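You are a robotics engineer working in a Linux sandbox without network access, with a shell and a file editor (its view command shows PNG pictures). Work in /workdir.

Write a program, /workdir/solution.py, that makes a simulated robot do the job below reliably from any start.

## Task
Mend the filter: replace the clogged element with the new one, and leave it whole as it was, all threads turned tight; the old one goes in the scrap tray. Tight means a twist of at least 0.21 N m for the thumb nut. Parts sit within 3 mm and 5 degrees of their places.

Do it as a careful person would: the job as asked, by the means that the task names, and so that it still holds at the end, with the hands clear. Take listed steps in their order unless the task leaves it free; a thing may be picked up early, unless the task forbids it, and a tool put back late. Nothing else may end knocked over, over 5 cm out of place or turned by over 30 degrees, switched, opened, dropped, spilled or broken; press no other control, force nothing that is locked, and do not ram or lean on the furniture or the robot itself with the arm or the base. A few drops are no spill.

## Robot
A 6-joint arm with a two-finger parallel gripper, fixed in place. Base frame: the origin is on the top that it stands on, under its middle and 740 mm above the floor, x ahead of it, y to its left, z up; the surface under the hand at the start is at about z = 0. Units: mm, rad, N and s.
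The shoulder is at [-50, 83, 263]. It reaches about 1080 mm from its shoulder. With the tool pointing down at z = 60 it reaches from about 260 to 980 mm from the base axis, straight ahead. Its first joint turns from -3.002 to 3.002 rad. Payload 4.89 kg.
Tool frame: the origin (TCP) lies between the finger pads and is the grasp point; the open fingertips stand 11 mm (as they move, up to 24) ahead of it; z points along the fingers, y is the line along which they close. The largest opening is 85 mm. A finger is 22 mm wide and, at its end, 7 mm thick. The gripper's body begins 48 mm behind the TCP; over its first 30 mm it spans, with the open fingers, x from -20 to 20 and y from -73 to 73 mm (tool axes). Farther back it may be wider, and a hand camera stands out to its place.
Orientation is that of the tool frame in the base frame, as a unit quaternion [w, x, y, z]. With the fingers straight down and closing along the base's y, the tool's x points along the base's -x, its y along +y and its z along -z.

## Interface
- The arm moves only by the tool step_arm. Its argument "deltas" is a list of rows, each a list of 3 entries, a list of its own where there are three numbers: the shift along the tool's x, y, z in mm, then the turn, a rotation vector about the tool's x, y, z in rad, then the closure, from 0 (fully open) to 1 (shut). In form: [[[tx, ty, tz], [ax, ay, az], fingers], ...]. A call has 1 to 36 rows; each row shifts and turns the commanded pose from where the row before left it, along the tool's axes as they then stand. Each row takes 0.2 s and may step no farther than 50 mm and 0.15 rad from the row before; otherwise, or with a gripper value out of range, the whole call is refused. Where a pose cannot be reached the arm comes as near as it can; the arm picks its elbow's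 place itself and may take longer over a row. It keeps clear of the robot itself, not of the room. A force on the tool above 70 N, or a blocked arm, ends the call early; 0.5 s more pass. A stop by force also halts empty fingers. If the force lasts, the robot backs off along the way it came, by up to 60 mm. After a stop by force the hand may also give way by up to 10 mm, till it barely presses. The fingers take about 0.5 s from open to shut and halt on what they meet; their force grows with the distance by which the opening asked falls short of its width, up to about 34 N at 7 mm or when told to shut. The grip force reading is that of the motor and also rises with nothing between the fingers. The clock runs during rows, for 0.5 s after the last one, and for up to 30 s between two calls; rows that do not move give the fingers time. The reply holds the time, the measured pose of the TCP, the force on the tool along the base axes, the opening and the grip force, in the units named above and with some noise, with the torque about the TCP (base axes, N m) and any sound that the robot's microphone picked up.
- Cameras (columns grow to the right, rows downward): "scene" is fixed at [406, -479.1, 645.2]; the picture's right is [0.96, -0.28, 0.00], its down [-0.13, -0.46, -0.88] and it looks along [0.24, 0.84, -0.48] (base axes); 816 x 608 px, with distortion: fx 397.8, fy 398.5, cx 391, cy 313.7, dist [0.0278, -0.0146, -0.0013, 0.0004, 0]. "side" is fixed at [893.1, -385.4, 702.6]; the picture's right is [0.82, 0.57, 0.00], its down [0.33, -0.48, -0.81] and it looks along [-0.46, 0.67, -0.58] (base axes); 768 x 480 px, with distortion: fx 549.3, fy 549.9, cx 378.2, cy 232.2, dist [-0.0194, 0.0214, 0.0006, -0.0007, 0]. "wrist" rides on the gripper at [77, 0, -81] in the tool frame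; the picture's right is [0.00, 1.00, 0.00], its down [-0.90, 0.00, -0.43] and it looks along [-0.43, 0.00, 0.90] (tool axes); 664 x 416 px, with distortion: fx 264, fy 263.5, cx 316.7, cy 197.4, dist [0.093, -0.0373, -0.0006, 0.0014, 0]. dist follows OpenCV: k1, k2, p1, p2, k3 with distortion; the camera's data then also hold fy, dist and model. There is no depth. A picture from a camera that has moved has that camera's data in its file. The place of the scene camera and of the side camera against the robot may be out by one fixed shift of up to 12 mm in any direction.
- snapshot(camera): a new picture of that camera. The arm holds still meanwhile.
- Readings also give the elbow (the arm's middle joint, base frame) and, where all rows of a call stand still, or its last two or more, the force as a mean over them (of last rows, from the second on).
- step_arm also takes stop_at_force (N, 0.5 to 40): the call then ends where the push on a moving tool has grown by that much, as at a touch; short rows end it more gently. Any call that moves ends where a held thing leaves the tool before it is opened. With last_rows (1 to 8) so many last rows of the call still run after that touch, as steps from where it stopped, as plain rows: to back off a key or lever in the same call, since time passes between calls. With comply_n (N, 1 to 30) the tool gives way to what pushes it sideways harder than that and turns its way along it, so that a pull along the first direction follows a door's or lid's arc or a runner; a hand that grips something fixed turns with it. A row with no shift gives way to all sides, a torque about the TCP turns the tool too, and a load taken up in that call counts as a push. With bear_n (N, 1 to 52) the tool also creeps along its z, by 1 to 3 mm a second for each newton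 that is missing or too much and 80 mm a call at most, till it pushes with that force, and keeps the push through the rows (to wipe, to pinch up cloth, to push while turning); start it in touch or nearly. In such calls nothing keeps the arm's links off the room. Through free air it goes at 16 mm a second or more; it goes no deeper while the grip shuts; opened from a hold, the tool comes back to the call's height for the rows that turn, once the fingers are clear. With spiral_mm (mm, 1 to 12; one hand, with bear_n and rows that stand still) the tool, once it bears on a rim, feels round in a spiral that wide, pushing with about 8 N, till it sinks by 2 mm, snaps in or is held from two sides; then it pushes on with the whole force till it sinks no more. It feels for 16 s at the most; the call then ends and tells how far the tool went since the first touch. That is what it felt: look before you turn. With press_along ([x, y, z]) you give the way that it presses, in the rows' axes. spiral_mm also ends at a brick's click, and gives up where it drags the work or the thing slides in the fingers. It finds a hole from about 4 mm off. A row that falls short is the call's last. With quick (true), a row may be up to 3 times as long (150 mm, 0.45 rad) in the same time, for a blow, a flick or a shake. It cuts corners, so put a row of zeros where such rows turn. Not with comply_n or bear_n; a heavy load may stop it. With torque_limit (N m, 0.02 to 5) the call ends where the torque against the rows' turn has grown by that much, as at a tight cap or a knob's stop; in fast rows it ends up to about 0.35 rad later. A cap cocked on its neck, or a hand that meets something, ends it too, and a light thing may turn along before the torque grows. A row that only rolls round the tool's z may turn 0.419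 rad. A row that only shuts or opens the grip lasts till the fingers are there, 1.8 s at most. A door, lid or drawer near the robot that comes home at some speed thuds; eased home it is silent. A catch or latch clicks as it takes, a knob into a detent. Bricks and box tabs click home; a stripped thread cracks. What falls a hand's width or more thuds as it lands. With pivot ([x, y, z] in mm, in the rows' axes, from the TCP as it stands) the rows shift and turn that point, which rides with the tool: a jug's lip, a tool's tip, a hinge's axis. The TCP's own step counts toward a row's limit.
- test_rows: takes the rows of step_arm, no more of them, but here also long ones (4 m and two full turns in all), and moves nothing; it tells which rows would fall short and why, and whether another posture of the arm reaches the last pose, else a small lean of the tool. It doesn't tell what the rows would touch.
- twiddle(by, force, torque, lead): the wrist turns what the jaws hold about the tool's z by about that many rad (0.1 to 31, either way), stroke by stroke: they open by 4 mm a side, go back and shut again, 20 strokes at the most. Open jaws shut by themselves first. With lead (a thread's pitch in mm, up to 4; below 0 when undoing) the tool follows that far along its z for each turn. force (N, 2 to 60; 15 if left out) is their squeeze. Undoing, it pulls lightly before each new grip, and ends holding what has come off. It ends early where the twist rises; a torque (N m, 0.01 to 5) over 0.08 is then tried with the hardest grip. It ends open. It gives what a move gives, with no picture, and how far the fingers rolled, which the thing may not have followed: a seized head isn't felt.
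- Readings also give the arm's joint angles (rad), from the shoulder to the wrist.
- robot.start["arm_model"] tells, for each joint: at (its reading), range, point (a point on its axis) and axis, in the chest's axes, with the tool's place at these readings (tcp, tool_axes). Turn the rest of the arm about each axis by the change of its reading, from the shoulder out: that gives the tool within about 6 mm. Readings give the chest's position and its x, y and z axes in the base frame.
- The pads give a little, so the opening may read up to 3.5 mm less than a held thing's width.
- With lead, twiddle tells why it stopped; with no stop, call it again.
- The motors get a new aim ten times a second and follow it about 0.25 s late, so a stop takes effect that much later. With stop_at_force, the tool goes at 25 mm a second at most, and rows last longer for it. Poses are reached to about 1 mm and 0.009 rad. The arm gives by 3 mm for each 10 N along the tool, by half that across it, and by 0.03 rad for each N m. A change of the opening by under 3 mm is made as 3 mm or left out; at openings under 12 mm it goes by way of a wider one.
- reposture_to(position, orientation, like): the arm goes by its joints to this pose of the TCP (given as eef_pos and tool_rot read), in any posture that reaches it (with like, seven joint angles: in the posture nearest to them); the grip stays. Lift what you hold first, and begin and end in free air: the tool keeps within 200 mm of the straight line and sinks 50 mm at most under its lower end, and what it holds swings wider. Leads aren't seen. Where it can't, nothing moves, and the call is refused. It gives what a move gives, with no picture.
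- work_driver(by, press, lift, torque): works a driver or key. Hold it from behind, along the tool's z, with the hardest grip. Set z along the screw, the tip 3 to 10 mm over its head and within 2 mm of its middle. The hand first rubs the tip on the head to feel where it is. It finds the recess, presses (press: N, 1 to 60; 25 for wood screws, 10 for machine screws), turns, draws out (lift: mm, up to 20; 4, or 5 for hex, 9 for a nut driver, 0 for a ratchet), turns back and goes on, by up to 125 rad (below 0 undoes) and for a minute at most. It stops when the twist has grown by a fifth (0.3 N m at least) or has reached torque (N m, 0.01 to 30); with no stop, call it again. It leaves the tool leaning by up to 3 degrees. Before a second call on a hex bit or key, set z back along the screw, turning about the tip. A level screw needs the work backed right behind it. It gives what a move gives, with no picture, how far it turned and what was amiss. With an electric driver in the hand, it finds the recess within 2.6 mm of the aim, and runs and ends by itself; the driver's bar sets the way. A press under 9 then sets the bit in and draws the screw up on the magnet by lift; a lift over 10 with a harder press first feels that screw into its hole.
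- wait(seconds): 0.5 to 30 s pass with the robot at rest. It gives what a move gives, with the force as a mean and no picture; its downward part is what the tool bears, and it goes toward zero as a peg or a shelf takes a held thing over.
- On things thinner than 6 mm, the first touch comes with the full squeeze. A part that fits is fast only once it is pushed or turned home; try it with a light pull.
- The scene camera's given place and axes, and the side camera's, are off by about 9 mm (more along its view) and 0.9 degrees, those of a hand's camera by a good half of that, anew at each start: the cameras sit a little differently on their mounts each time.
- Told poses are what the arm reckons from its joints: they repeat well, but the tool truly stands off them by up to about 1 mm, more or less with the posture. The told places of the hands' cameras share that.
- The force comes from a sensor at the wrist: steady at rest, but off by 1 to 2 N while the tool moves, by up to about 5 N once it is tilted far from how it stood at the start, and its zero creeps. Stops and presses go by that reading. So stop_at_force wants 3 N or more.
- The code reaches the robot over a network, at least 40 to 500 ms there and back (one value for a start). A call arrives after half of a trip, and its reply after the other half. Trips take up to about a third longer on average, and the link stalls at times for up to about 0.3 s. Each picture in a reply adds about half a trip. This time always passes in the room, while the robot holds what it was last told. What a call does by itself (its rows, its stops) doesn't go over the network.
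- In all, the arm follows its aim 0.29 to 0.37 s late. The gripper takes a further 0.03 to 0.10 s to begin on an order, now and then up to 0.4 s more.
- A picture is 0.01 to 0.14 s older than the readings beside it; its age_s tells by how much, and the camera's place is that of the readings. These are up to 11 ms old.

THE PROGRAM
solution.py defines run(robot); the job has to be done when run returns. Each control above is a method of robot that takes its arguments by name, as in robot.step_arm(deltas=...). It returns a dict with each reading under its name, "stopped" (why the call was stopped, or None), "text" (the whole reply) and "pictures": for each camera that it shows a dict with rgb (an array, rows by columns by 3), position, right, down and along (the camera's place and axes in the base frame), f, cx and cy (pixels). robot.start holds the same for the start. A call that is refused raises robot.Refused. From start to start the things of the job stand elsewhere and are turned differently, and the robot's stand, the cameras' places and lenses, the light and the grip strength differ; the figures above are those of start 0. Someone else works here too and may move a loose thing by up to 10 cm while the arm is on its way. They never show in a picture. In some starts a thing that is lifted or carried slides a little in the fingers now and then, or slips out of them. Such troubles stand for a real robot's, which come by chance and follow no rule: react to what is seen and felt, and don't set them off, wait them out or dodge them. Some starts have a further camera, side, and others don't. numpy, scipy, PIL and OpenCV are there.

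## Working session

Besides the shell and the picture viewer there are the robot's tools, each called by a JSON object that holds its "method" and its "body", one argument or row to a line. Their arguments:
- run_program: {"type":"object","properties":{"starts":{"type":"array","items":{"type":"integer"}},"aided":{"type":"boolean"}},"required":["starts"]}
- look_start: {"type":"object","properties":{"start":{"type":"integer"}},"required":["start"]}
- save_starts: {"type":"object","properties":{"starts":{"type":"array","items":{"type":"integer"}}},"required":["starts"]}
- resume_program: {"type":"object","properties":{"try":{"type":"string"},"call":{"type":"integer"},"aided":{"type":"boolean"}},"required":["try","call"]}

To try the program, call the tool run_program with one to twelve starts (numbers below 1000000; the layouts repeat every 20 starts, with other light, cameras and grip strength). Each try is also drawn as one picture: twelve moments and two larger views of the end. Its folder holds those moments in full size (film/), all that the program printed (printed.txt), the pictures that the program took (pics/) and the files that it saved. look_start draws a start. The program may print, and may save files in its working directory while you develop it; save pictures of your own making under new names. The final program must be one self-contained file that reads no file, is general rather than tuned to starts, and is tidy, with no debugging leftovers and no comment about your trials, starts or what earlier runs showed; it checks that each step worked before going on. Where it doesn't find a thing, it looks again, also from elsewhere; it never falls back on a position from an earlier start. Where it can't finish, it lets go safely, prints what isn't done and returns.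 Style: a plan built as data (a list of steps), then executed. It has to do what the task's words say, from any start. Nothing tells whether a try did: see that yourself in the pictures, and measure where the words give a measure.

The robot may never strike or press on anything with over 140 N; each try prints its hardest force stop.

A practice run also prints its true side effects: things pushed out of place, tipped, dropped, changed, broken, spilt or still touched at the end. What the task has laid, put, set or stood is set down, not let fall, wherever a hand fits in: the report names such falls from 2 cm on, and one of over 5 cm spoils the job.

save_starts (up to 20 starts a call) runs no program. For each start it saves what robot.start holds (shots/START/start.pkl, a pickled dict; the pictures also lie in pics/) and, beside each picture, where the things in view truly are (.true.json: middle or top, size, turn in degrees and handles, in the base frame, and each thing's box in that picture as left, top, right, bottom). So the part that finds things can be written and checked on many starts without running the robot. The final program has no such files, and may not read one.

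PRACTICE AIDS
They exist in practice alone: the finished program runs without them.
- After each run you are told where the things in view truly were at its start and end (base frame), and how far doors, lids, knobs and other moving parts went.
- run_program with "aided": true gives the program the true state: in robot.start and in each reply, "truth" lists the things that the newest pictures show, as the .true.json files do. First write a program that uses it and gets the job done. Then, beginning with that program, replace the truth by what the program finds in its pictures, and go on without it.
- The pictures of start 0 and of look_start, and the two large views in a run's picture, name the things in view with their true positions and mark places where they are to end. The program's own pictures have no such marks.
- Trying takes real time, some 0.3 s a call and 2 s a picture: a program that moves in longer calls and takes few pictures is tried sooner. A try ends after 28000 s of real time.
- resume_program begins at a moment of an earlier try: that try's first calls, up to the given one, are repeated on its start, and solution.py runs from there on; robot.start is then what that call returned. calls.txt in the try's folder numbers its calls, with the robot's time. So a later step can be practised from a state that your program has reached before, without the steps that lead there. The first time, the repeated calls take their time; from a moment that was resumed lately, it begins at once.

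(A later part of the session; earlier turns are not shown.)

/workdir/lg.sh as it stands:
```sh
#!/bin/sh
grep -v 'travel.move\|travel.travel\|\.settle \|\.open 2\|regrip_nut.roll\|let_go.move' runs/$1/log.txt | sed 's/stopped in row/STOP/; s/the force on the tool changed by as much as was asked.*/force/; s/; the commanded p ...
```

```bash
cd /workdir && ./lg.sh 018_start19 210 | sed -n "/===== fit \['thumb nut/,\$p" | grep -v 'patches\|candidates\|SNAP.*look_down' | head -125
```

```text
===== fit ['thumb nut'] axis [550.65  90.  ] mount [-1.23  0.36  0.41] [-0.29  0.12 -0.09]
411 t 685.9 fit.take.open._inj_send 2  p [549.9, 89.6, 184.5] F [-1.02, 0.49, -0.48] Tz 0.0 w 85.1 j6 -0.094 
412 t 687.3 fit.take.locate.search.look_down.move._inj_send 3  p [549.5, 89.8, 279.7] F [0.1, 0.6, -0.4] Tz 0.0 w 85.1 j6 -0.094 
       measure ['thumb nut', 17.0, ([551.42, -43.  ])] -> [552.34 -42.61] r 14.95 sup 1.00
       has_hole [([552.34, -42.61]), 17.0] -> True
       examine ['thumb nut', ([551.42, -43.  ]), 0.0] -> (([552.34, -42.61]), 0.0, np.True_, None)
!!! FORCED TURN thumb nut
       free_place [] -> [550.65 -42.  ]
419 t 699.8 fit.take.reposition.close_on.feel._inj_send 18 {'saf': 5.0} p [566.6, -42.8, 25.1] F [-1.8, 1.6, -0.9] Tz 0.21 w 53.9 j6 -0.15 
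420 t 702.3 fit.take.reposition.close_on.grasp._inj_send 7  p [566.6, -42.8, 25.0] F [-1.97, 1.19, -0.79] Tz 0.16 w 31.7 j6 -0.15 
421 t 704.3 fit.take.reposition.move._inj_send 6  p [566.0, -42.8, 109.5] F [-2.3, 1.5, -2.0] Tz 0.2 w 31.7 j6 -0.15 
422 t 707.5 fit.take.reposition.move._inj_send 12  p [534.9, -42.1, 109.4] F [0.1, 1.4, -1.1] Tz -0.17 w 31.7 j6 -0.447 
423 t 711.4 fit.take.reposition.lower.feel._inj_send 15 {'saf': 5.0} p [534.7, -42.5, 36.5] F [-0.6, 1.4, -0.7] Tz -0.16 w 31.7 j6 -0.447 
424 t 713.5 fit.take.reposition.lower.feel._inj_send 18 {'saf': 4.0} p [535.0, -42.4, 31.0] F [-0.2, 1.1, 0.1] Tz -0.15 w 31.7 j6 -0.447 STOP 7: force
425 t 714.9 fit.take.reposition.let_go.open._inj_send 2  p [535.0, -42.4, 30.9] F [-0.56, 1.17, -0.36] Tz -0.14 w 46.0 j6 -0.447 
427 t 717.8 fit.take.open._inj_send 2  p [517.6, -42.2, 55.1] F [-0.73, 1.45, -0.84] Tz -0.16 w 84.7 j6 -0.473 
428 t 719.8 fit.take.locate.search.look_down.move._inj_send 6  p [516.8, -42.4, 280.2] F [-0.3, 1.2, -0.8] Tz -0.16 w 84.7 j6 -0.475 
431 t 723.9 fit.take.locate.search.look_down.move._inj_send 3  p [552.4, -42.3, 399.8] F [-0.8, 0.4, -0.4] Tz -0.01 w 84.7 j6 -0.361 
       measure ['thumb nut', 17.0, ([550.2 , -50.03])] -> [551.63 -48.03] r 13.84 sup 0.54
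       has_hole [([551.63, -48.03]), 17.0] -> True
       examine ['thumb nut', ([550.2 , -50.03]), 0.0] -> (([551.63, -48.03]), 0.0, np.True_, None)
!!! FORCED TURN thumb nut
       free_place [] -> [550.65 -42.  ]
438 t 736.8 fit.take.reposition.close_on.feel._inj_send 18 {'saf': 5.0} p [565.6, -48.8, 26.0] F [-2.6, 1.5, -0.6] Tz 0.21 w 53.9 j6 -0.155 
439 t 739.2 fit.take.reposition.close_on.grasp._inj_send 7  p [565.9, -48.5, 26.0] F [-2.83, 1.57, -0.44] Tz 0.19 w 31.7 j6 -0.154 
440 t 741.3 fit.take.reposition.move._inj_send 6  p [565.6, -48.6, 109.7] F [-2.3, 0.7, -2.2] Tz 0.11 w 31.7 j6 -0.155 
441 t 744.5 fit.take.reposition.move._inj_send 12  p [533.5, -42.5, 110.0] F [-0.6, 1.2, -1.6] Tz -0.15 w 31.7 j6 -0.459 
442 t 748.3 fit.take.reposition.lower.feel._inj_send 15 {'saf': 5.0} p [534.2, -42.8, 36.8] F [-0.6, 1.2, -0.8] Tz -0.15 w 31.7 j6 -0.459 
443 t 751.4 fit.take.reposition.lower.feel._inj_send 18 {'saf': 4.0} p [534.4, -42.5, 25.9] F [0.0, 0.9, 0.8] Tz -0.11 w 31.7 j6 -0.459 STOP 12: force
444 t 752.9 fit.take.reposition.let_go.open._inj_send 2  p [534.4, -42.5, 25.8] F [-0.44, 1.04, 0.16] Tz -0.12 w 45.5 j6 -0.459 
446 t 755.9 fit.take.open._inj_send 2  p [516.6, -42.4, 49.3] F [0.27, 1.29, 0.15] Tz -0.15 w 85.1 j6 -0.475 
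447 t 758.0 fit.take.locate.search.look_down.move._inj_send 6  p [515.8, -42.5, 280.4] F [-0.4, 1.6, -0.4] Tz -0.18 w 85.1 j6 -0.476 
       measure ['thumb nut', 17.0, ([544.11, -43.01])] -> [544.97 -42.45] r 14.50 sup 1.00
       has_hole [([544.97, -42.45]), 17.0] -> True
       examine ['thumb nut', ([544.11, -43.01]), 0.0] -> (([544.97, -42.45]), 0.0, np.True_, None)
       best_grip ['thumb nut'] -> Grip(place=([544.97, -42.45]), low=(2.4166666666666643), width=32.0, yaw=(0.0), lean=(0.0))
454 t 765.0 SNAP fit.take.grasp.look 
455 t 769.7 fit.take.grasp.close_on.feel._inj_send 18 {'saf': 5.0} p [546.1, -41.9, 26.9] F [-1.0, 1.1, 0.3] Tz 0.02 w 54.3 j6 -0.363 
456 t 772.1 fit.take.grasp.close_on.grasp._inj_send 7  p [546.1, -41.9, 26.9] F [-0.65, 1.07, 0.49] Tz 0.01 w 31.2 j6 -0.363 
457 t 772.1 SNAP fit.take.grasp.look ('HELD', ([-1.1, -0.1,  0.1]), 'tilt', 180)
       measure ['thumb nut', (17.0), ([546.1, -41.9])] -> [542.99 -42.08] r 14.15 sup 0.41
       held_across ['thumb nut'] -> 3.108401275035021
458 t 773.6 fit.take.move._inj_send 2  p [545.7, -42.2, 45.9] F [-0.9, 0.4, -0.7] Tz -0.01 w 31.2 j6 -0.363 
461 t 777.7 SNAP fit.thread_on.slide.look ('HELD', ([-1.6,  0.2, -0.4]), 'tilt', 180)
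       measure ['thumb nut', (168.5), ([551.6,  89.8])] -> [550.37  90.02] r 13.74 sup 0.41
       held_across ['thumb nut', 0.0] -> 1.231039208242123
       slide ['thumb nut'] -> -2.2162624918373304
462 t 779.4 fit.thread_on.lower.feel._inj_send 3 {'saf': 5.0} p [551.7, 89.8, 165.4] F [-0.4, 0.3, -0.4] Tz 0.02 w 31.2 j6 -0.089 
463 t 782.0 fit.thread_on.lower.feel._inj_send 9 {'saf': 4.0} p [551.8, 89.9, 155.2] F [-0.9, 0.5, -0.5] Tz 0.01 w 31.2 j6 -0.089 
464 t 784.7 fit.thread_on.lower.feel._inj_send 9 {'saf': 4.0} p [551.9, 89.9, 147.8] F [-0.8, 0.8, 0.5] Tz 0.01 w 31.2 j6 -0.089 STOP 9: force
===== screw_down ['thumb nut'] axis [550.65  90.  ] mount [-1.23  0.36  0.41] [-0.29  0.12 -0.09]
465 t 785.7 screw_down.move._inj_send 1  p [551.9, 89.9, 147.8] F [-1.1, 0.6, 0.2] Tz 0.0 w 31.2 j6 -0.089 
466 t 788.6 screw_down.turn_nut.roll._inj_send 10 {'torque_limit': 0.12} p [549.9, 89.5, 147.8] F [-7.8, -1.8, 2.0] Tz 0.02 w 31.2 j6 2.702 
467 t 790.8 screw_down.regrip_nut.open._inj_send 2  p [549.9, 89.5, 147.8] F [-1.18, 0.94, -0.16] Tz 0.0 w 43.6 j6 2.707 
469 t 795.5 screw_down.regrip_nut.settle._inj_send 1  p [550.3, 89.8, 154.9] F [-0.5, 1.2, -0.5] Tz -0.01 w 43.6 j6 -2.707 
470 t 798.1 screw_down.regrip_nut.grasp._inj_send 7  p [551.2, 91.1, 157.9] F [0.09, 2.98, 2.71] Tz 0.0 w 26.0 j6 -2.709 
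471 t 799.1 screw_down.move._inj_send 1  p [551.3, 91.2, 157.8] F [-0.6, 3.8, 9.3] Tz -0.01 w 26.0 j6 -2.707 
472 t 807.0 screw_down.turn_nut.roll._inj_send 19 {'torque_limit': 0.12} p [551.3, 90.2, 158.1] F [-2.0, 0.4, 12.4] Tz 0.09 w 19.6 j6 2.7 
!!! Setback: the thumb nut slipped out of the fingers; trying again.
473 t 809.6 screw_down.fit.take.open._inj_send 2  p [551.1, 90.2, 157.8] F [-0.86, 0.98, 0.12] Tz 0.01 w 85.1 j6 2.705 
476 t 815.7 SNAP screw_down.fit.take.sits_on_stud.look 
       measure ['thumb nut', 145.5, ([550.65,  90.  ])] -> [544.28  89.92] r 13.45 sup 0.63
       sits_on_stud ['thumb nut'] -> False
477 t 817.4 screw_down.fit.take.locate.search.look_down.move._inj_send 3  p [550.1, 90.2, 280.4] F [-1.2, 0.5, 0.0] Tz 0.0 w 85.1 j6 -0.089 
480 t 820.8 screw_down.fit.take.locate.search.look_down.move._inj_send 3  p [551.9, 90.3, 400.5] F [-1.1, 1.2, 0.2] Tz -0.01 w 85.1 j6 -0.089 
       measure ['thumb nut', 51.0, ([580.38,  92.29])] -> None
       examine ['thumb nut', ([580.38,  92.29]), 34.0] -> None
485 t 827.3 screw_down.fit.take.locate.search.look_down.move._inj_send 6  p [657.3, 92.7, 400.7] F [-1.7, 0.8, -0.6] Tz -0.01 w 85.1 j6 -0.068 
       measure ['thumb nut', 17.0, ([540.89,  22.07])] -> None
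       fit_lying (([532.89,  14.07]), (0.0), (0.0))
       examine ['thumb nut', ([540.89,  22.07]), 0.0] -> None
       measure ['thumb nut', 51.0, ([543.79,  41.99])] -> None
       examine ['thumb nut', ([543.79,  41.99]), 34.0] -> None
494 t 839.1 screw_down.fit.take.locate.search.look_down.move._inj_send 6  p [620.8, 42.0, 400.4] F [-0.4, 0.8, 0.0] Tz -0.01 w 85.1 j6 -0.166 
!!! Stopped because the thumb nut is nowhere to be seen. Not done: screw_down (thumb nut), tighten (thumb nut), inspect (thumb nut).
===== withdraw [] axis [550.65  90.  ] mount [-1.23  0.36  0.41] [-0.29  0.12 -0.09]
503 t 853.3 withdraw.move._inj_send 1  p [836.7, 98.9, 400.0] F [-1.22, 0.66, 0.5] Tz 0.01 w 85.1 j6 -0.045 
```

```bash
cd /workdir; wc -l src/*; cat build.sh lg.sh; cat src/10_head.py
```

```text
  119 src/10_head.py
  252 src/20_vision.py
  134 src/30_arm.py
  557 src/40_job.py
   62 src/90_debug.py
   35 src/x_drop.py
   42 src/x_inject.py
   38 src/x_reach.py
 1239 total
#!/bin/sh
# ./build.sh [final]
cd /workdir; cat src/10_head.py src/20_vision.py src/30_arm.py src/40_job.py > v1.py
if [ "$1" = final ]; then cp v1.py solution.py; else cat v1.py src/90_debug.py $1 > solution.py; fi
python3 -m py_compile solution.py && wc -l v1.py
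#!/bin/sh
grep -v 'travel.move\|travel.travel\|\.settle \|\.open 2\|regrip_nut.roll\|let_go.move' runs/$1/log.txt | sed 's/stopped in row/STOP/; s/the force on the tool changed by as much as was asked.*/force/; s/; the commanded pose is now the measured one//; s/stop_at_force/saf/; s/array//g; s/np.float64//g; s/T \[[^,]*, [^,]*, \([^]]*\)\]/Tz \1/' | cut -c1-${2:-200}
"""Replace the clogged element of a bolted-down filter.

The filter is a stack of round parts on an upright stud. The program finds it with the wrist camera,
takes it apart, puts the old element in the scrap tray and builds it up again round the new one.
Lengths are in mm, angles in rad; heights are measured from the bench.
"""
from dataclasses import dataclass, replace

import cv2
import numpy as np
from scipy import ndimage
from scipy.optimize import least_squares, minimize
from scipy.spatial.transform import Rotation


@dataclass(frozen=True)
class Part:
    name: str
    colour: str
    radius: float
    rim: float      # radius of its top face
    height: float
    seat: float     # height of its foot when it has been slid down the stud
    grip: float     # height of the TCP over its foot when it is held


NUT = Part("thumb nut", "gold", 16.0, 15.2, 17.0, 128.5, 26.5)
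COLLAR = Part("sealing collar", "orange", 13.0, 12.5, 9.0, 112.0, 26.3)
HOUSING = Part("filter housing", "blue", 29.0, 28.5, 78.0, 34.0, 71.0)
MAGNET = Part("magnet ring", "black", 16.0, 15.6, 12.0, 90.0, 26.3)
OLD = Part("clogged element", "white", 21.0, 20.5, 50.0, 40.0, 53.0)
NEW = Part("new element", "white", 21.0, 20.5, 50.0, 40.0, 53.0)

PLAN = [
    ("survey", NUT),
    ("gauge", NUT),
    ("unscrew", NUT),
    ("park", NUT),
    ("park", COLLAR),
    ("park", HOUSING),
    ("park", MAGNET),
    ("scrap", OLD),
    ("fit", NEW),
    ("fit", MAGNET),
    ("fit", HOUSING),
    ("fit", COLLAR),
    ("fit", NUT),
    ("screw_down", NUT),
    ("tighten", NUT),
    ("inspect", NUT),
]

HOLE = 5.1                  # radius of the hole in every part
BASE_TOP = 34.0
STUD_TOP = 133.5
THREAD = 8.0                # the nut's way from the start of the thread to the collar
LEAD = 1.25 / (2 * np.pi)   # the nut's way for each rad
NUT_TOP = NUT.seat - THREAD + NUT.height
TIGHT = 0.21                # N m
TRAY_FLOOR, TRAY_RIM, TRAY_SIZE = 4.0, 30.0, (130.0, 100.0)

FULL_OPENING = 85.3
CAMERA = np.array([77.0, 0.0, -81.0])
HALF_PAD = 11.0
REACH = (195.0, 1070.0)     # from the base axis, with the hand leaning as LEANS says
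LEANS = {195: 0.85, 220: 0.68, 250: 0.5, 310: 0.3, 365: 0.0, 950: 0.0, 1070: -0.45}
QUARTER_TURN = (0.96, -0.61)    # the hand's lean before and after it
WRIST_END = 3.05
STROKE = 2.7                # the wrist rolls between minus and plus this angle
HOVER = 185.0               # a TCP height at which the empty hand clears the filter
SURVEY_HEIGHT = 400.0
SURVEY_POINTS = [(440, 80), (260, -40), (260, 220), (580, 280), (760, 100), (600, -90)]
TRIES = 6


class Trouble(Exception):
    """A step cannot be done."""


class Setback(Exception):
    """An attempt failed in a way that another attempt may mend."""


def at(xy, z):
    """Points in space from places on the bench and a height."""
    xy = np.asarray(xy, float)
    return np.concatenate([xy, np.broadcast_to(z, xy.shape[:-1])[..., None]], -1)


def apart(a, b):
    return np.linalg.norm(np.asarray(a) - b, axis=-1)


def compass(count):
    angles = np.arange(count) * 2 * np.pi / count
    return np.stack([np.cos(angles), np.sin(angles)], -1)


def square(centre, reach, cell):
    """A grid of places round a centre."""
    steps = np.arange(-int(reach / cell), int(reach / cell) + 1) * cell
    return np.stack(np.meshgrid(centre[0] + steps, centre[1] + steps, indexing="ij"), -1)


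def pointing_down(yaw=0.0, lean=0.0):
    """The tool's axes, turned about the vertical and leant about the line along which the fingers close."""
    return Rotation.from_euler("ZY", [yaw, np.pi + lean]).as_matrix()


def lean_at(place):
    """The lean with which the hand gets down to the bench at a place."""
    return np.interp(np.linalg.norm(place), list(LEANS), list(LEANS.values()))


def fingertips(opening):
    """How far the fingertips stand ahead of the TCP."""
    return np.interp(opening, [30, 42, 58, FULL_OPENING], [24.3, 23.0, 20.0, 11.0])
```

```bash
cd /workdir; cat src/20_vision.py
```

```text
# ---------------------------------------------------------------- seeing

def colour_masks(rgb):
    """Sort the pixels by colour, with the brown bench as the reference for light and colour cast."""
    logs = np.log(cv2.GaussianBlur(rgb, (0, 0), 0.8) + 6)
    tint = np.dstack([logs[..., 0] - logs[..., 1], logs[..., 2] - logs[..., 1], logs[..., 1]])
    middle = tint[:240, 150:510].reshape(-1, 3)
    brown = middle[(middle[:, 0] - middle[:, 1] > 0.15) & (middle[:, 0] < 0.5)]
    red, blue, light = np.moveaxis(tint - np.median(brown if len(brown) else middle, 0), -1, 0)
    neutral = np.hypot(red + 0.19, blue - 0.22) < 0.17
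    masks = {
        "bench": (np.hypot(red, blue) < 0.09) & (light > -1.0) & (light < 0.6),
        "gold": ((blue < -0.15) | (light > 0.6) & (blue < 0.05)) & (red < 0.13),
        "orange": (blue < -0.08) & (red > 0.13 - 0.2 * np.maximum(light - 0.4, 0)),
        "red": (red > 0.25) & (blue > 0.0) | (red > 0.05) & (blue > 0.12),
        "blue": blue - red > 0.7,
        "black": neutral & (light < 0.25),
        "white": neutral & (light > -0.9),
        "dark": light < -1.0,
    }
    masks["ground"] = masks["bench"] | masks["red"]
    masks["pleats"] = ndimage.binary_closing(~(masks["ground"] | masks["blue"]), np.ones((5, 5)))
    return {name: mask.astype(np.float32) for name, mask in masks.items()}


def side_colour(part):
    """The elements are pleated between their end caps; the other parts are of one colour."""
    return "pleats" if part in (OLD, NEW) else part.colour


def peaks(score, grid, spacing, least):
    """The places of the local maxima of a score, best first."""
    cell = apart(grid[0, 0], grid[0, 1])
    found = (score == ndimage.maximum_filter(score, int(spacing / cell))) & (score > least)
    return grid[found][np.argsort(-score[found])]


def convolve(image, kernel):
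    return cv2.filter2D(image, -1, kernel.astype(np.float32), borderType=cv2.BORDER_CONSTANT)


def band_mean(image, cell, inner, outer):
    """The mean over a ring round each cell."""
    distance = apart(square((0, 0), outer, cell), 0)
    ring = (distance >= inner) & (distance <= outer)
    return convolve(image, ring / ring.sum())


def circle_response(image, cell, circles):
    """How well the edges round each cell follow circles, given as (radius, weight)."""
    dx = cv2.Sobel(image, cv2.CV_32F, 0, 1) / 8
    dy = cv2.Sobel(image, cv2.CV_32F, 1, 0) / 8
    power = (dx * dx + dy * dy).sum(-1)
    size = 2 * round(2.0 / cell) + 1
    scale = (cv2.dilate(power, np.ones((size, size), np.uint8)) + power) / 2 + (2.0 * cell) ** 2
    along, across = (dx * dx - dy * dy).sum(-1) / scale, (2 * dx * dy).sum(-1) / scale
    total = 0.0
    for radius, weight in circles:
        grid = square((0, 0), radius + 4, cell)
        ring = np.exp(-0.5 * ((apart(grid, 0) - radius) / max(0.8, cell)) ** 2)
        ring *= weight / ring.sum()
        double = 2 * np.arctan2(grid[..., 1], grid[..., 0])
        total = total + convolve(along, ring * np.cos(double)) + convolve(across, ring * np.sin(double))
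    return total


@dataclass
class Circle:
    centre: np.ndarray
    radius: float
    support: float      # the share of the circle along which an edge was seen


class View:
    """A wrist picture. `mount` corrects the told camera pose: a shift and a turn in the camera's axes."""

    def __init__(self, picture, mount):
        self.picture = picture
        self.rgb = picture["rgb"].astype(np.float32)
        self.masks = colour_masks(self.rgb)
        self.remount(mount)

    def remount(self, mount):
        axes = np.array([self.picture[key] for key in ("right", "down", "along")]).T
        self.position = np.array(self.picture["position"]) + axes @ mount[:3]
        self.axes = axes @ Rotation.from_rotvec(mount[3:]).as_matrix()

    @property
    def field(self):
        """The middle and the half width of the part of the bench that is worth searching."""
        return self.position[:2] + (80, 0), 330.0

    def project(self, points):
        lens = self.picture
        local = (np.asarray(points) - self.position) @ self.axes
        x, y = np.moveaxis(local[..., :2] / np.maximum(local[..., 2:], 1.0), -1, 0)
        k1, k2, p1, p2, k3 = lens.get("dist", np.zeros(5))
        r2 = np.minimum(x * x + y * y, 2.5)
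        gain = 1 + r2 * (k1 + r2 * (k2 + r2 * k3))
        u = x * gain + 2 * p1 * x * y + p2 * (r2 + 2 * x * x)
        v = y * gain + 2 * p2 * x * y + p1 * (r2 + 2 * y * y)
        return np.stack([lens["cx"] + lens["f"] * u, lens["cy"] + lens.get("fy", lens["f"]) * v], -1)

    def colours(self, points):
        return cv2.remap(self.rgb, self.project(points).astype(np.float32), None, cv2.INTER_CUBIC,
                         borderMode=cv2.BORDER_REPLICATE)

    def shows(self, colour, points):
        """1 where the picture has that colour at a grid of points, else 0."""
        return cv2.remap(self.masks[colour], self.project(points).astype(np.float32), None, cv2.INTER_LINEAR)

    def pixel_size(self, point):
        return apart(self.position, point) / self.picture["f"]

    def tops(self, part, z, centre, reach, ground=None, least=0.33):
        """Places, best first, where the part's top face shows at height z, with the `ground` colour round it."""
        pixel = (self.position[2] - z) / self.picture["f"]
        cell = float(np.clip(0.7 * pixel, 0.5, 1.2))
        grid = square(centre, reach + part.radius + 16, cell)
        points = at(grid, z)
        image = cv2.GaussianBlur(self.colours(points), (0, 0), 0.8)
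        shape = circle_response(image, cell, [(part.rim, 0.67), (HOLE, 0.33)])
        score = shape * np.minimum(band_mean(self.shows(part.colour, points), cell, HOLE + 2, part.rim - 1) / 0.6, 1)
        if ground:
            around = band_mean(self.shows(ground, points), cell, part.radius + 4, part.radius + 14)
            score *= np.minimum(around / 0.35, 1)
        return [place for place in peaks(score, grid, part.radius, least) if apart(place, centre) <= reach]

    def patches(self, part, before):
        """Places, best first, where something like the part covers ground that an earlier view showed bare."""
        cell = 2.0
        grid = square(*self.field, cell)
        points = at(grid, min(part.radius, part.height))
        colour = self.shows(side_colour(part), points) * before.shows("ground", points)
        size = np.sqrt(2 * part.radius * part.height / np.pi)
        extent = np.hypot(part.radius, part.height / 2)
        score = band_mean(colour, cell, 0, size) - band_mean(colour, cell, extent + 5, extent + 15)
        return list(peaks(score, grid, 2 * extent, 0.35))

    def overlap(self, part, place, angle):
        """How well the outline of the part, lying on its side in this direction, matches its colour."""
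        axis = np.array([np.cos(angle), np.sin(angle), 0.0])
        ring = compass(16) @ np.array([[-axis[1], axis[0], 0.0], [0.0, 0.0, 1.0]])
        middle = at(place, part.radius)
        corner = np.round(self.project(middle)).astype(int) - 90
        colour = cv2.getRectSubPix(self.masks[side_colour(part)], (181, 181), tuple(map(float, corner + 90)))
        filled = []
        for margin in (0.0, 5.0):
            ends = [middle + ring * (part.radius + margin) + axis * side * (part.height / 2 + margin) for side in (-1, 1)]
            outline = cv2.convexHull(np.round((self.project(np.concatenate(ends)) - corner) * 16).astype(np.int32))
            filled.append(cv2.fillConvexPoly(np.zeros((181, 181), np.uint8), outline, 1, shift=4) > 0)
        return colour[filled[0]].mean() - colour[filled[1] & ~filled[0]].mean()

    def circle(self, centre, z, radius, band):
        """Fit a level circle to the strongest edges within a band round a guess."""
        rays = compass(90)
        pixel = self.pixel_size(at(centre, z))
        radii = np.arange(radius - band - pixel, radius + band + pixel, pixel / 4)
        profiles = self.colours(at(centre + rays[:, None] * radii[None, :, None], z))
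        slope = np.linalg.norm(ndimage.gaussian_filter1d(profiles, 2.5, axis=1, order=1, mode="nearest"), axis=-1)
        best = slope[:, 3:-3].argmax(1) + 3
        before, peak, after = (slope[np.arange(len(rays)), best + i] for i in (-1, 0, 1))
        seen = (peak >= before) & (peak >= after) & (peak > 0.5)
        edge = radii[best] + seen * pixel / 8 * (before - after) / np.minimum(before - 2 * peak + after, -1e-6)
        design = np.c_[rays, np.ones(len(rays))]
        fit = np.array([0.0, 0.0, np.median(edge)])
        for spread in (3, 2, 1, 1, 0.6, 0.6, 0.6):
            weight = seen / (1 + ((edge - design @ fit) / (spread * pixel)) ** 2) + 1e-5
            fit = np.linalg.lstsq(design * weight[:, None], edge * weight, rcond=None)[0]
        support = np.mean(seen & (abs(edge - design @ fit) < max(0.8 * pixel, 0.5)))
        return Circle(centre + fit[:2], fit[2], support)

    def measure(self, part, z, guess, reach, tolerance=0.12):
        """The part's top face near a guess, from its rim and its hole; None if it isn't there."""
        tops = self.tops(part, z, guess, reach, least=0.15)
        if not tops:
            return None
        rim = self.circle(tops[0], z, part.rim, 2.0)
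        rim = self.circle(rim.centre, z, part.rim, 2.0)
        hole = self.circle(rim.centre, z, HOLE, 1.0)
        if hole.support > 0.5 and apart(hole.centre, rim.centre) < 1.5:
            rim.centre = (rim.centre + hole.centre) / 2
        return rim if rim.support > 0.35 and abs(rim.radius / part.rim - 1) < tolerance else None

    def has_hole(self, place, z):
        """Whether a hole shows at this height; deeper down it would look smaller."""
        hole = self.circle(place, z, HOLE, 2.0)
        return hole.support > 0.4 and hole.radius > 0.86 * HOLE

    def element(self, place, foot):
        """Which element stands at a place, by the shade of its pleats."""
        facing = (self.position[:2] - place) / apart(self.position[:2], place)
        pleats = at(np.tile(place + facing * NEW.rim, (20, 1)), foot + np.linspace(0.3, 0.8, 20) * NEW.height)
        return OLD if self.shows("dark", pleats[None]).mean() > 0.5 else NEW

    def floor(self, part, place):
        """The height of what a part rests on: the tray or the bench."""
        around = at(place + compass(24) * (part.radius + 10), TRAY_FLOOR)
        return TRAY_FLOOR if self.shows("red", around[None]).mean() > 0.4 else 0.0

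    def tray(self):
        """The middle of the scrap tray, if most of it shows; else None."""
        cell = 2.0
        grid = square(self.field[0], 450, cell)
        red = (self.shows("red", at(grid, TRAY_RIM)) > 0.5).astype(np.uint8)
        red = cv2.morphologyEx(red, cv2.MORPH_CLOSE, np.ones((5, 5), np.uint8))
        outlines = cv2.findContours(red, cv2.RETR_EXTERNAL, cv2.CHAIN_APPROX_SIMPLE)[0]
        for outline in sorted(outlines, key=cv2.contourArea, reverse=True)[:3]:
            corners = grid[0, 0] + cv2.boxPoints(cv2.minAreaRect(outline))[:, ::-1] * cell
            ratios = np.sort(apart(corners[1:3], corners[:2]))[::-1] / TRAY_SIZE
            if np.all((ratios > 0.85) & (ratios < 1.3)):
                return corners.mean(0)
        return None


def fit_lying(views, part, guess):
    """The (place, direction, match) of a part that lies on its side near a guess."""
    def mismatch(pose):
        return -np.mean([view.overlap(part, pose[:2], pose[2]) for view in views])

    starts = [np.r_[place, angle] for place in square(guess, 8, 4.0).reshape(-1, 2)
              for angle in np.arange(12) * np.pi / 12]
    start = min(starts, key=mismatch)
    best = minimize(mismatch, start, method="Nelder-Mead",
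                    options={"initial_simplex": start + np.vstack([np.zeros(3), np.diag([3, 3, 0.2])]), "maxfev": 150})
    return best.x[:2], (best.x[2] + np.pi / 2) % np.pi - np.pi / 2, -best.fun


def calibrate(views, centre, mount):
    """Solve for the camera's mount and the filter's axis from views of the tight nut: (mount, axis, views used)."""
    sightings = []
    for view in views:
        view.remount(mount)
        top = view.measure(NUT, NUT_TOP, centre, 25.0, tolerance=0.2)
        if top is not None:
            overhead = apart(view.position[:2], centre) < 30
            spread = top.radius / (view.position[2] - NUT_TOP) if overhead else None
            sightings.append((view, view.project(at(top.centre, NUT_TOP)), spread))

    def errors(unknown):
        terms = [unknown[:3] / 5.0, unknown[3:6] / 0.008]
        for view, pixel, spread in sightings:
            view.remount(unknown[:6])
            terms.append((view.project(at(unknown[6:], NUT_TOP)) - pixel) / 0.3)
            if spread:
                terms.append([(spread * (view.position[2] - NUT_TOP) - NUT.rim) / 0.4])
        return np.concatenate(terms)

    best = least_squares(errors, np.r_[mount, centre], x_scale=[1, 1, 1, 0.005, 0.005, 0.005, 1, 1],
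                         loss="soft_l1", f_scale=3.0).x
    return best[:6], best[6:], len(sightings)
```

```bash
cd /workdir; cat src/30_arm.py
```

```text
# ---------------------------------------------------------------- moving

class Arm:
    """Moves in the base frame, keeping track of the commanded pose and of what the fingers hold."""

    STILL = (np.zeros(3), np.zeros(3))

    def __init__(self, robot):
        self.robot = robot
        self.reading = robot.start
        self.aim, self.axes = self.position, self.measured_axes
        self.opening = FULL_OPENING
        self.held = None
        self.held_width = 0.0

    @property
    def position(self):
        return np.array(self.reading["eef_pos"], float)

    @property
    def measured_axes(self):
        return Rotation.from_quat(np.roll(self.reading["tool_rot"], -1)).as_matrix()

    @property
    def yaw(self):
        return np.arctan2(-self.axes[0, 1], self.axes[1, 1])

    @property
    def twist(self):
        """The torque with which the fingers tighten a right-hand thread below them."""
        return self.reading["ft_torque"][2]

    @property
    def wrist(self):
        return self.reading["joint angles"][-1]

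    @property
    def width(self):
        return self.reading["gripper_width"]

    def send(self, rows, **options):
        """Run rows of (shift, turn) or (shift, turn, opening); True if something stopped them."""
        for first in range(0, len(rows), 36):
            deltas = []
            for shift, turn, *opening in rows[first:first + 36]:
                self.opening = opening[0] if opening else self.opening
                closure = float(np.clip(1 - self.opening / FULL_OPENING, 0, 1))
                deltas.append([[float(x) for x in shift], [float(x) for x in turn], closure])
                self.aim = self.aim + self.axes @ shift
                self.axes = self.axes @ Rotation.from_rotvec(turn).as_matrix()
            self.reading = self.robot.step_arm(deltas=deltas, **options)
            stopped = bool(self.reading["stopped"]) or "out of reach" in self.reading["text"]
            if stopped and "row's line" in self.reading["text"]:
                self.aim = np.r_[self.aim[:2], self.position[2]]
            elif stopped:
                self.aim, self.axes = self.position, self.measured_axes
            if self.held and self.width < self.held_width - 6:
                lost, self.held = self.held, None
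                raise Setback(f"the {lost.name} slipped out of the fingers")
            if stopped:
                return True
        return False

    def rows_to(self, target, axes, step):
        turn = Rotation.from_matrix(self.axes.T @ axes).as_rotvec()
        if abs(turn[2]) > 1.5 and abs(self.wrist + turn[2]) > WRIST_END:
            turn *= 1 - 2 * np.pi / np.linalg.norm(turn)
        count = int(max(1, np.ceil(apart(target, self.aim) / step), np.ceil(np.linalg.norm(turn) / 0.14)))
        shift = (np.asarray(target) - self.aim) / count
        poses = [self.axes @ Rotation.from_rotvec(turn * i / count).as_matrix() for i in range(count)]
        return [(pose.T @ shift, turn / count) for pose in poses]

    def move(self, target, axes=None, step=40.0, rest=0):
        """A straight move through free air."""
        rows = self.rows_to(target, self.axes if axes is None else axes, step)
        if self.send(rows + [self.STILL] * rest):
            raise Setback("the arm was stopped on its way")

    def move_z(self, z, step=40.0):
        self.move(at(self.aim[:2], z), step=step)

    def travel(self, target, axes, height, rest=0):
        """Up to a height that clears everything, across, and down to the target; gently with a load."""
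        step = 25.0 if self.held else 40.0
        if apart(target[:2], self.aim[:2]) > 3 or not np.allclose(axes, self.axes, atol=0.05):
            if self.aim[2] < height - 3:
                self.move_z(height, step)
            if target[2] < height - 3:
                self.move(at(target[:2], height), axes, step)
        self.move(target, axes, step, rest)

    def feel(self, z, force, step):
        """Move up or down to height z, or until a touch; True at a touch."""
        return self.send(self.rows_to(at(self.aim[:2], z), self.axes, step), stop_at_force=force)

    def lower(self, z, beyond):
        """Go down to a touch expected at height z, slowly at the end; the height of the touch, or None."""
        if self.aim[2] > z + 8 and self.feel(z + 7, 5.0, 5.0) or self.feel(z - beyond, 4.0, 1.2):
            return self.position[2]
        return None

    def settle(self, target, axes, within=1.0):
        """Correct the pose until the readings agree with the target."""
        for _ in range(4):
            shift = target - self.position
            turn = Rotation.from_matrix(self.measured_axes.T @ axes).as_rotvec()
            askew = np.linalg.norm(turn) > 0.008
            if np.linalg.norm(shift[:2]) < within and abs(shift[2]) < 1.2 and not askew:
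                break
            if np.linalg.norm(shift) > 15 or np.linalg.norm(turn) > 0.1:
                raise Setback("the arm cannot take the pose")
            self.send([(self.measured_axes.T @ shift, turn * askew)])
        self.aim, self.axes = np.array(target, float), axes

    def roll(self, angle, step=0.41, **options):
        """Roll round the tool's z; a positive angle tightens. True if the torque stopped it."""
        count = int(max(1, np.ceil(abs(angle) / step)))
        return self.send([(np.zeros(3), np.array([0, 0, angle / count]))] * count, **options)

    def open(self, opening):
        self.held = None
        self.send([(*self.STILL, min(opening, FULL_OPENING)), self.STILL])

    def shut(self):
        self.send([(*self.STILL, 0.0)])

    def grasp(self, part, width):
        """Close in small steps, so that a fixed part isn't jolted, and check the width."""
        openings = [width + 4.0 - 3.2 * i for i in range(4)] + [0.0]
        self.send([(*self.STILL, opening) for opening in openings] + [self.STILL] * 2)
        if abs(self.width - width) > 0.3 * width:
            raise Setback(f"the fingers missed the {part.name}")
        self.held, self.held_width = part, self.width
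```

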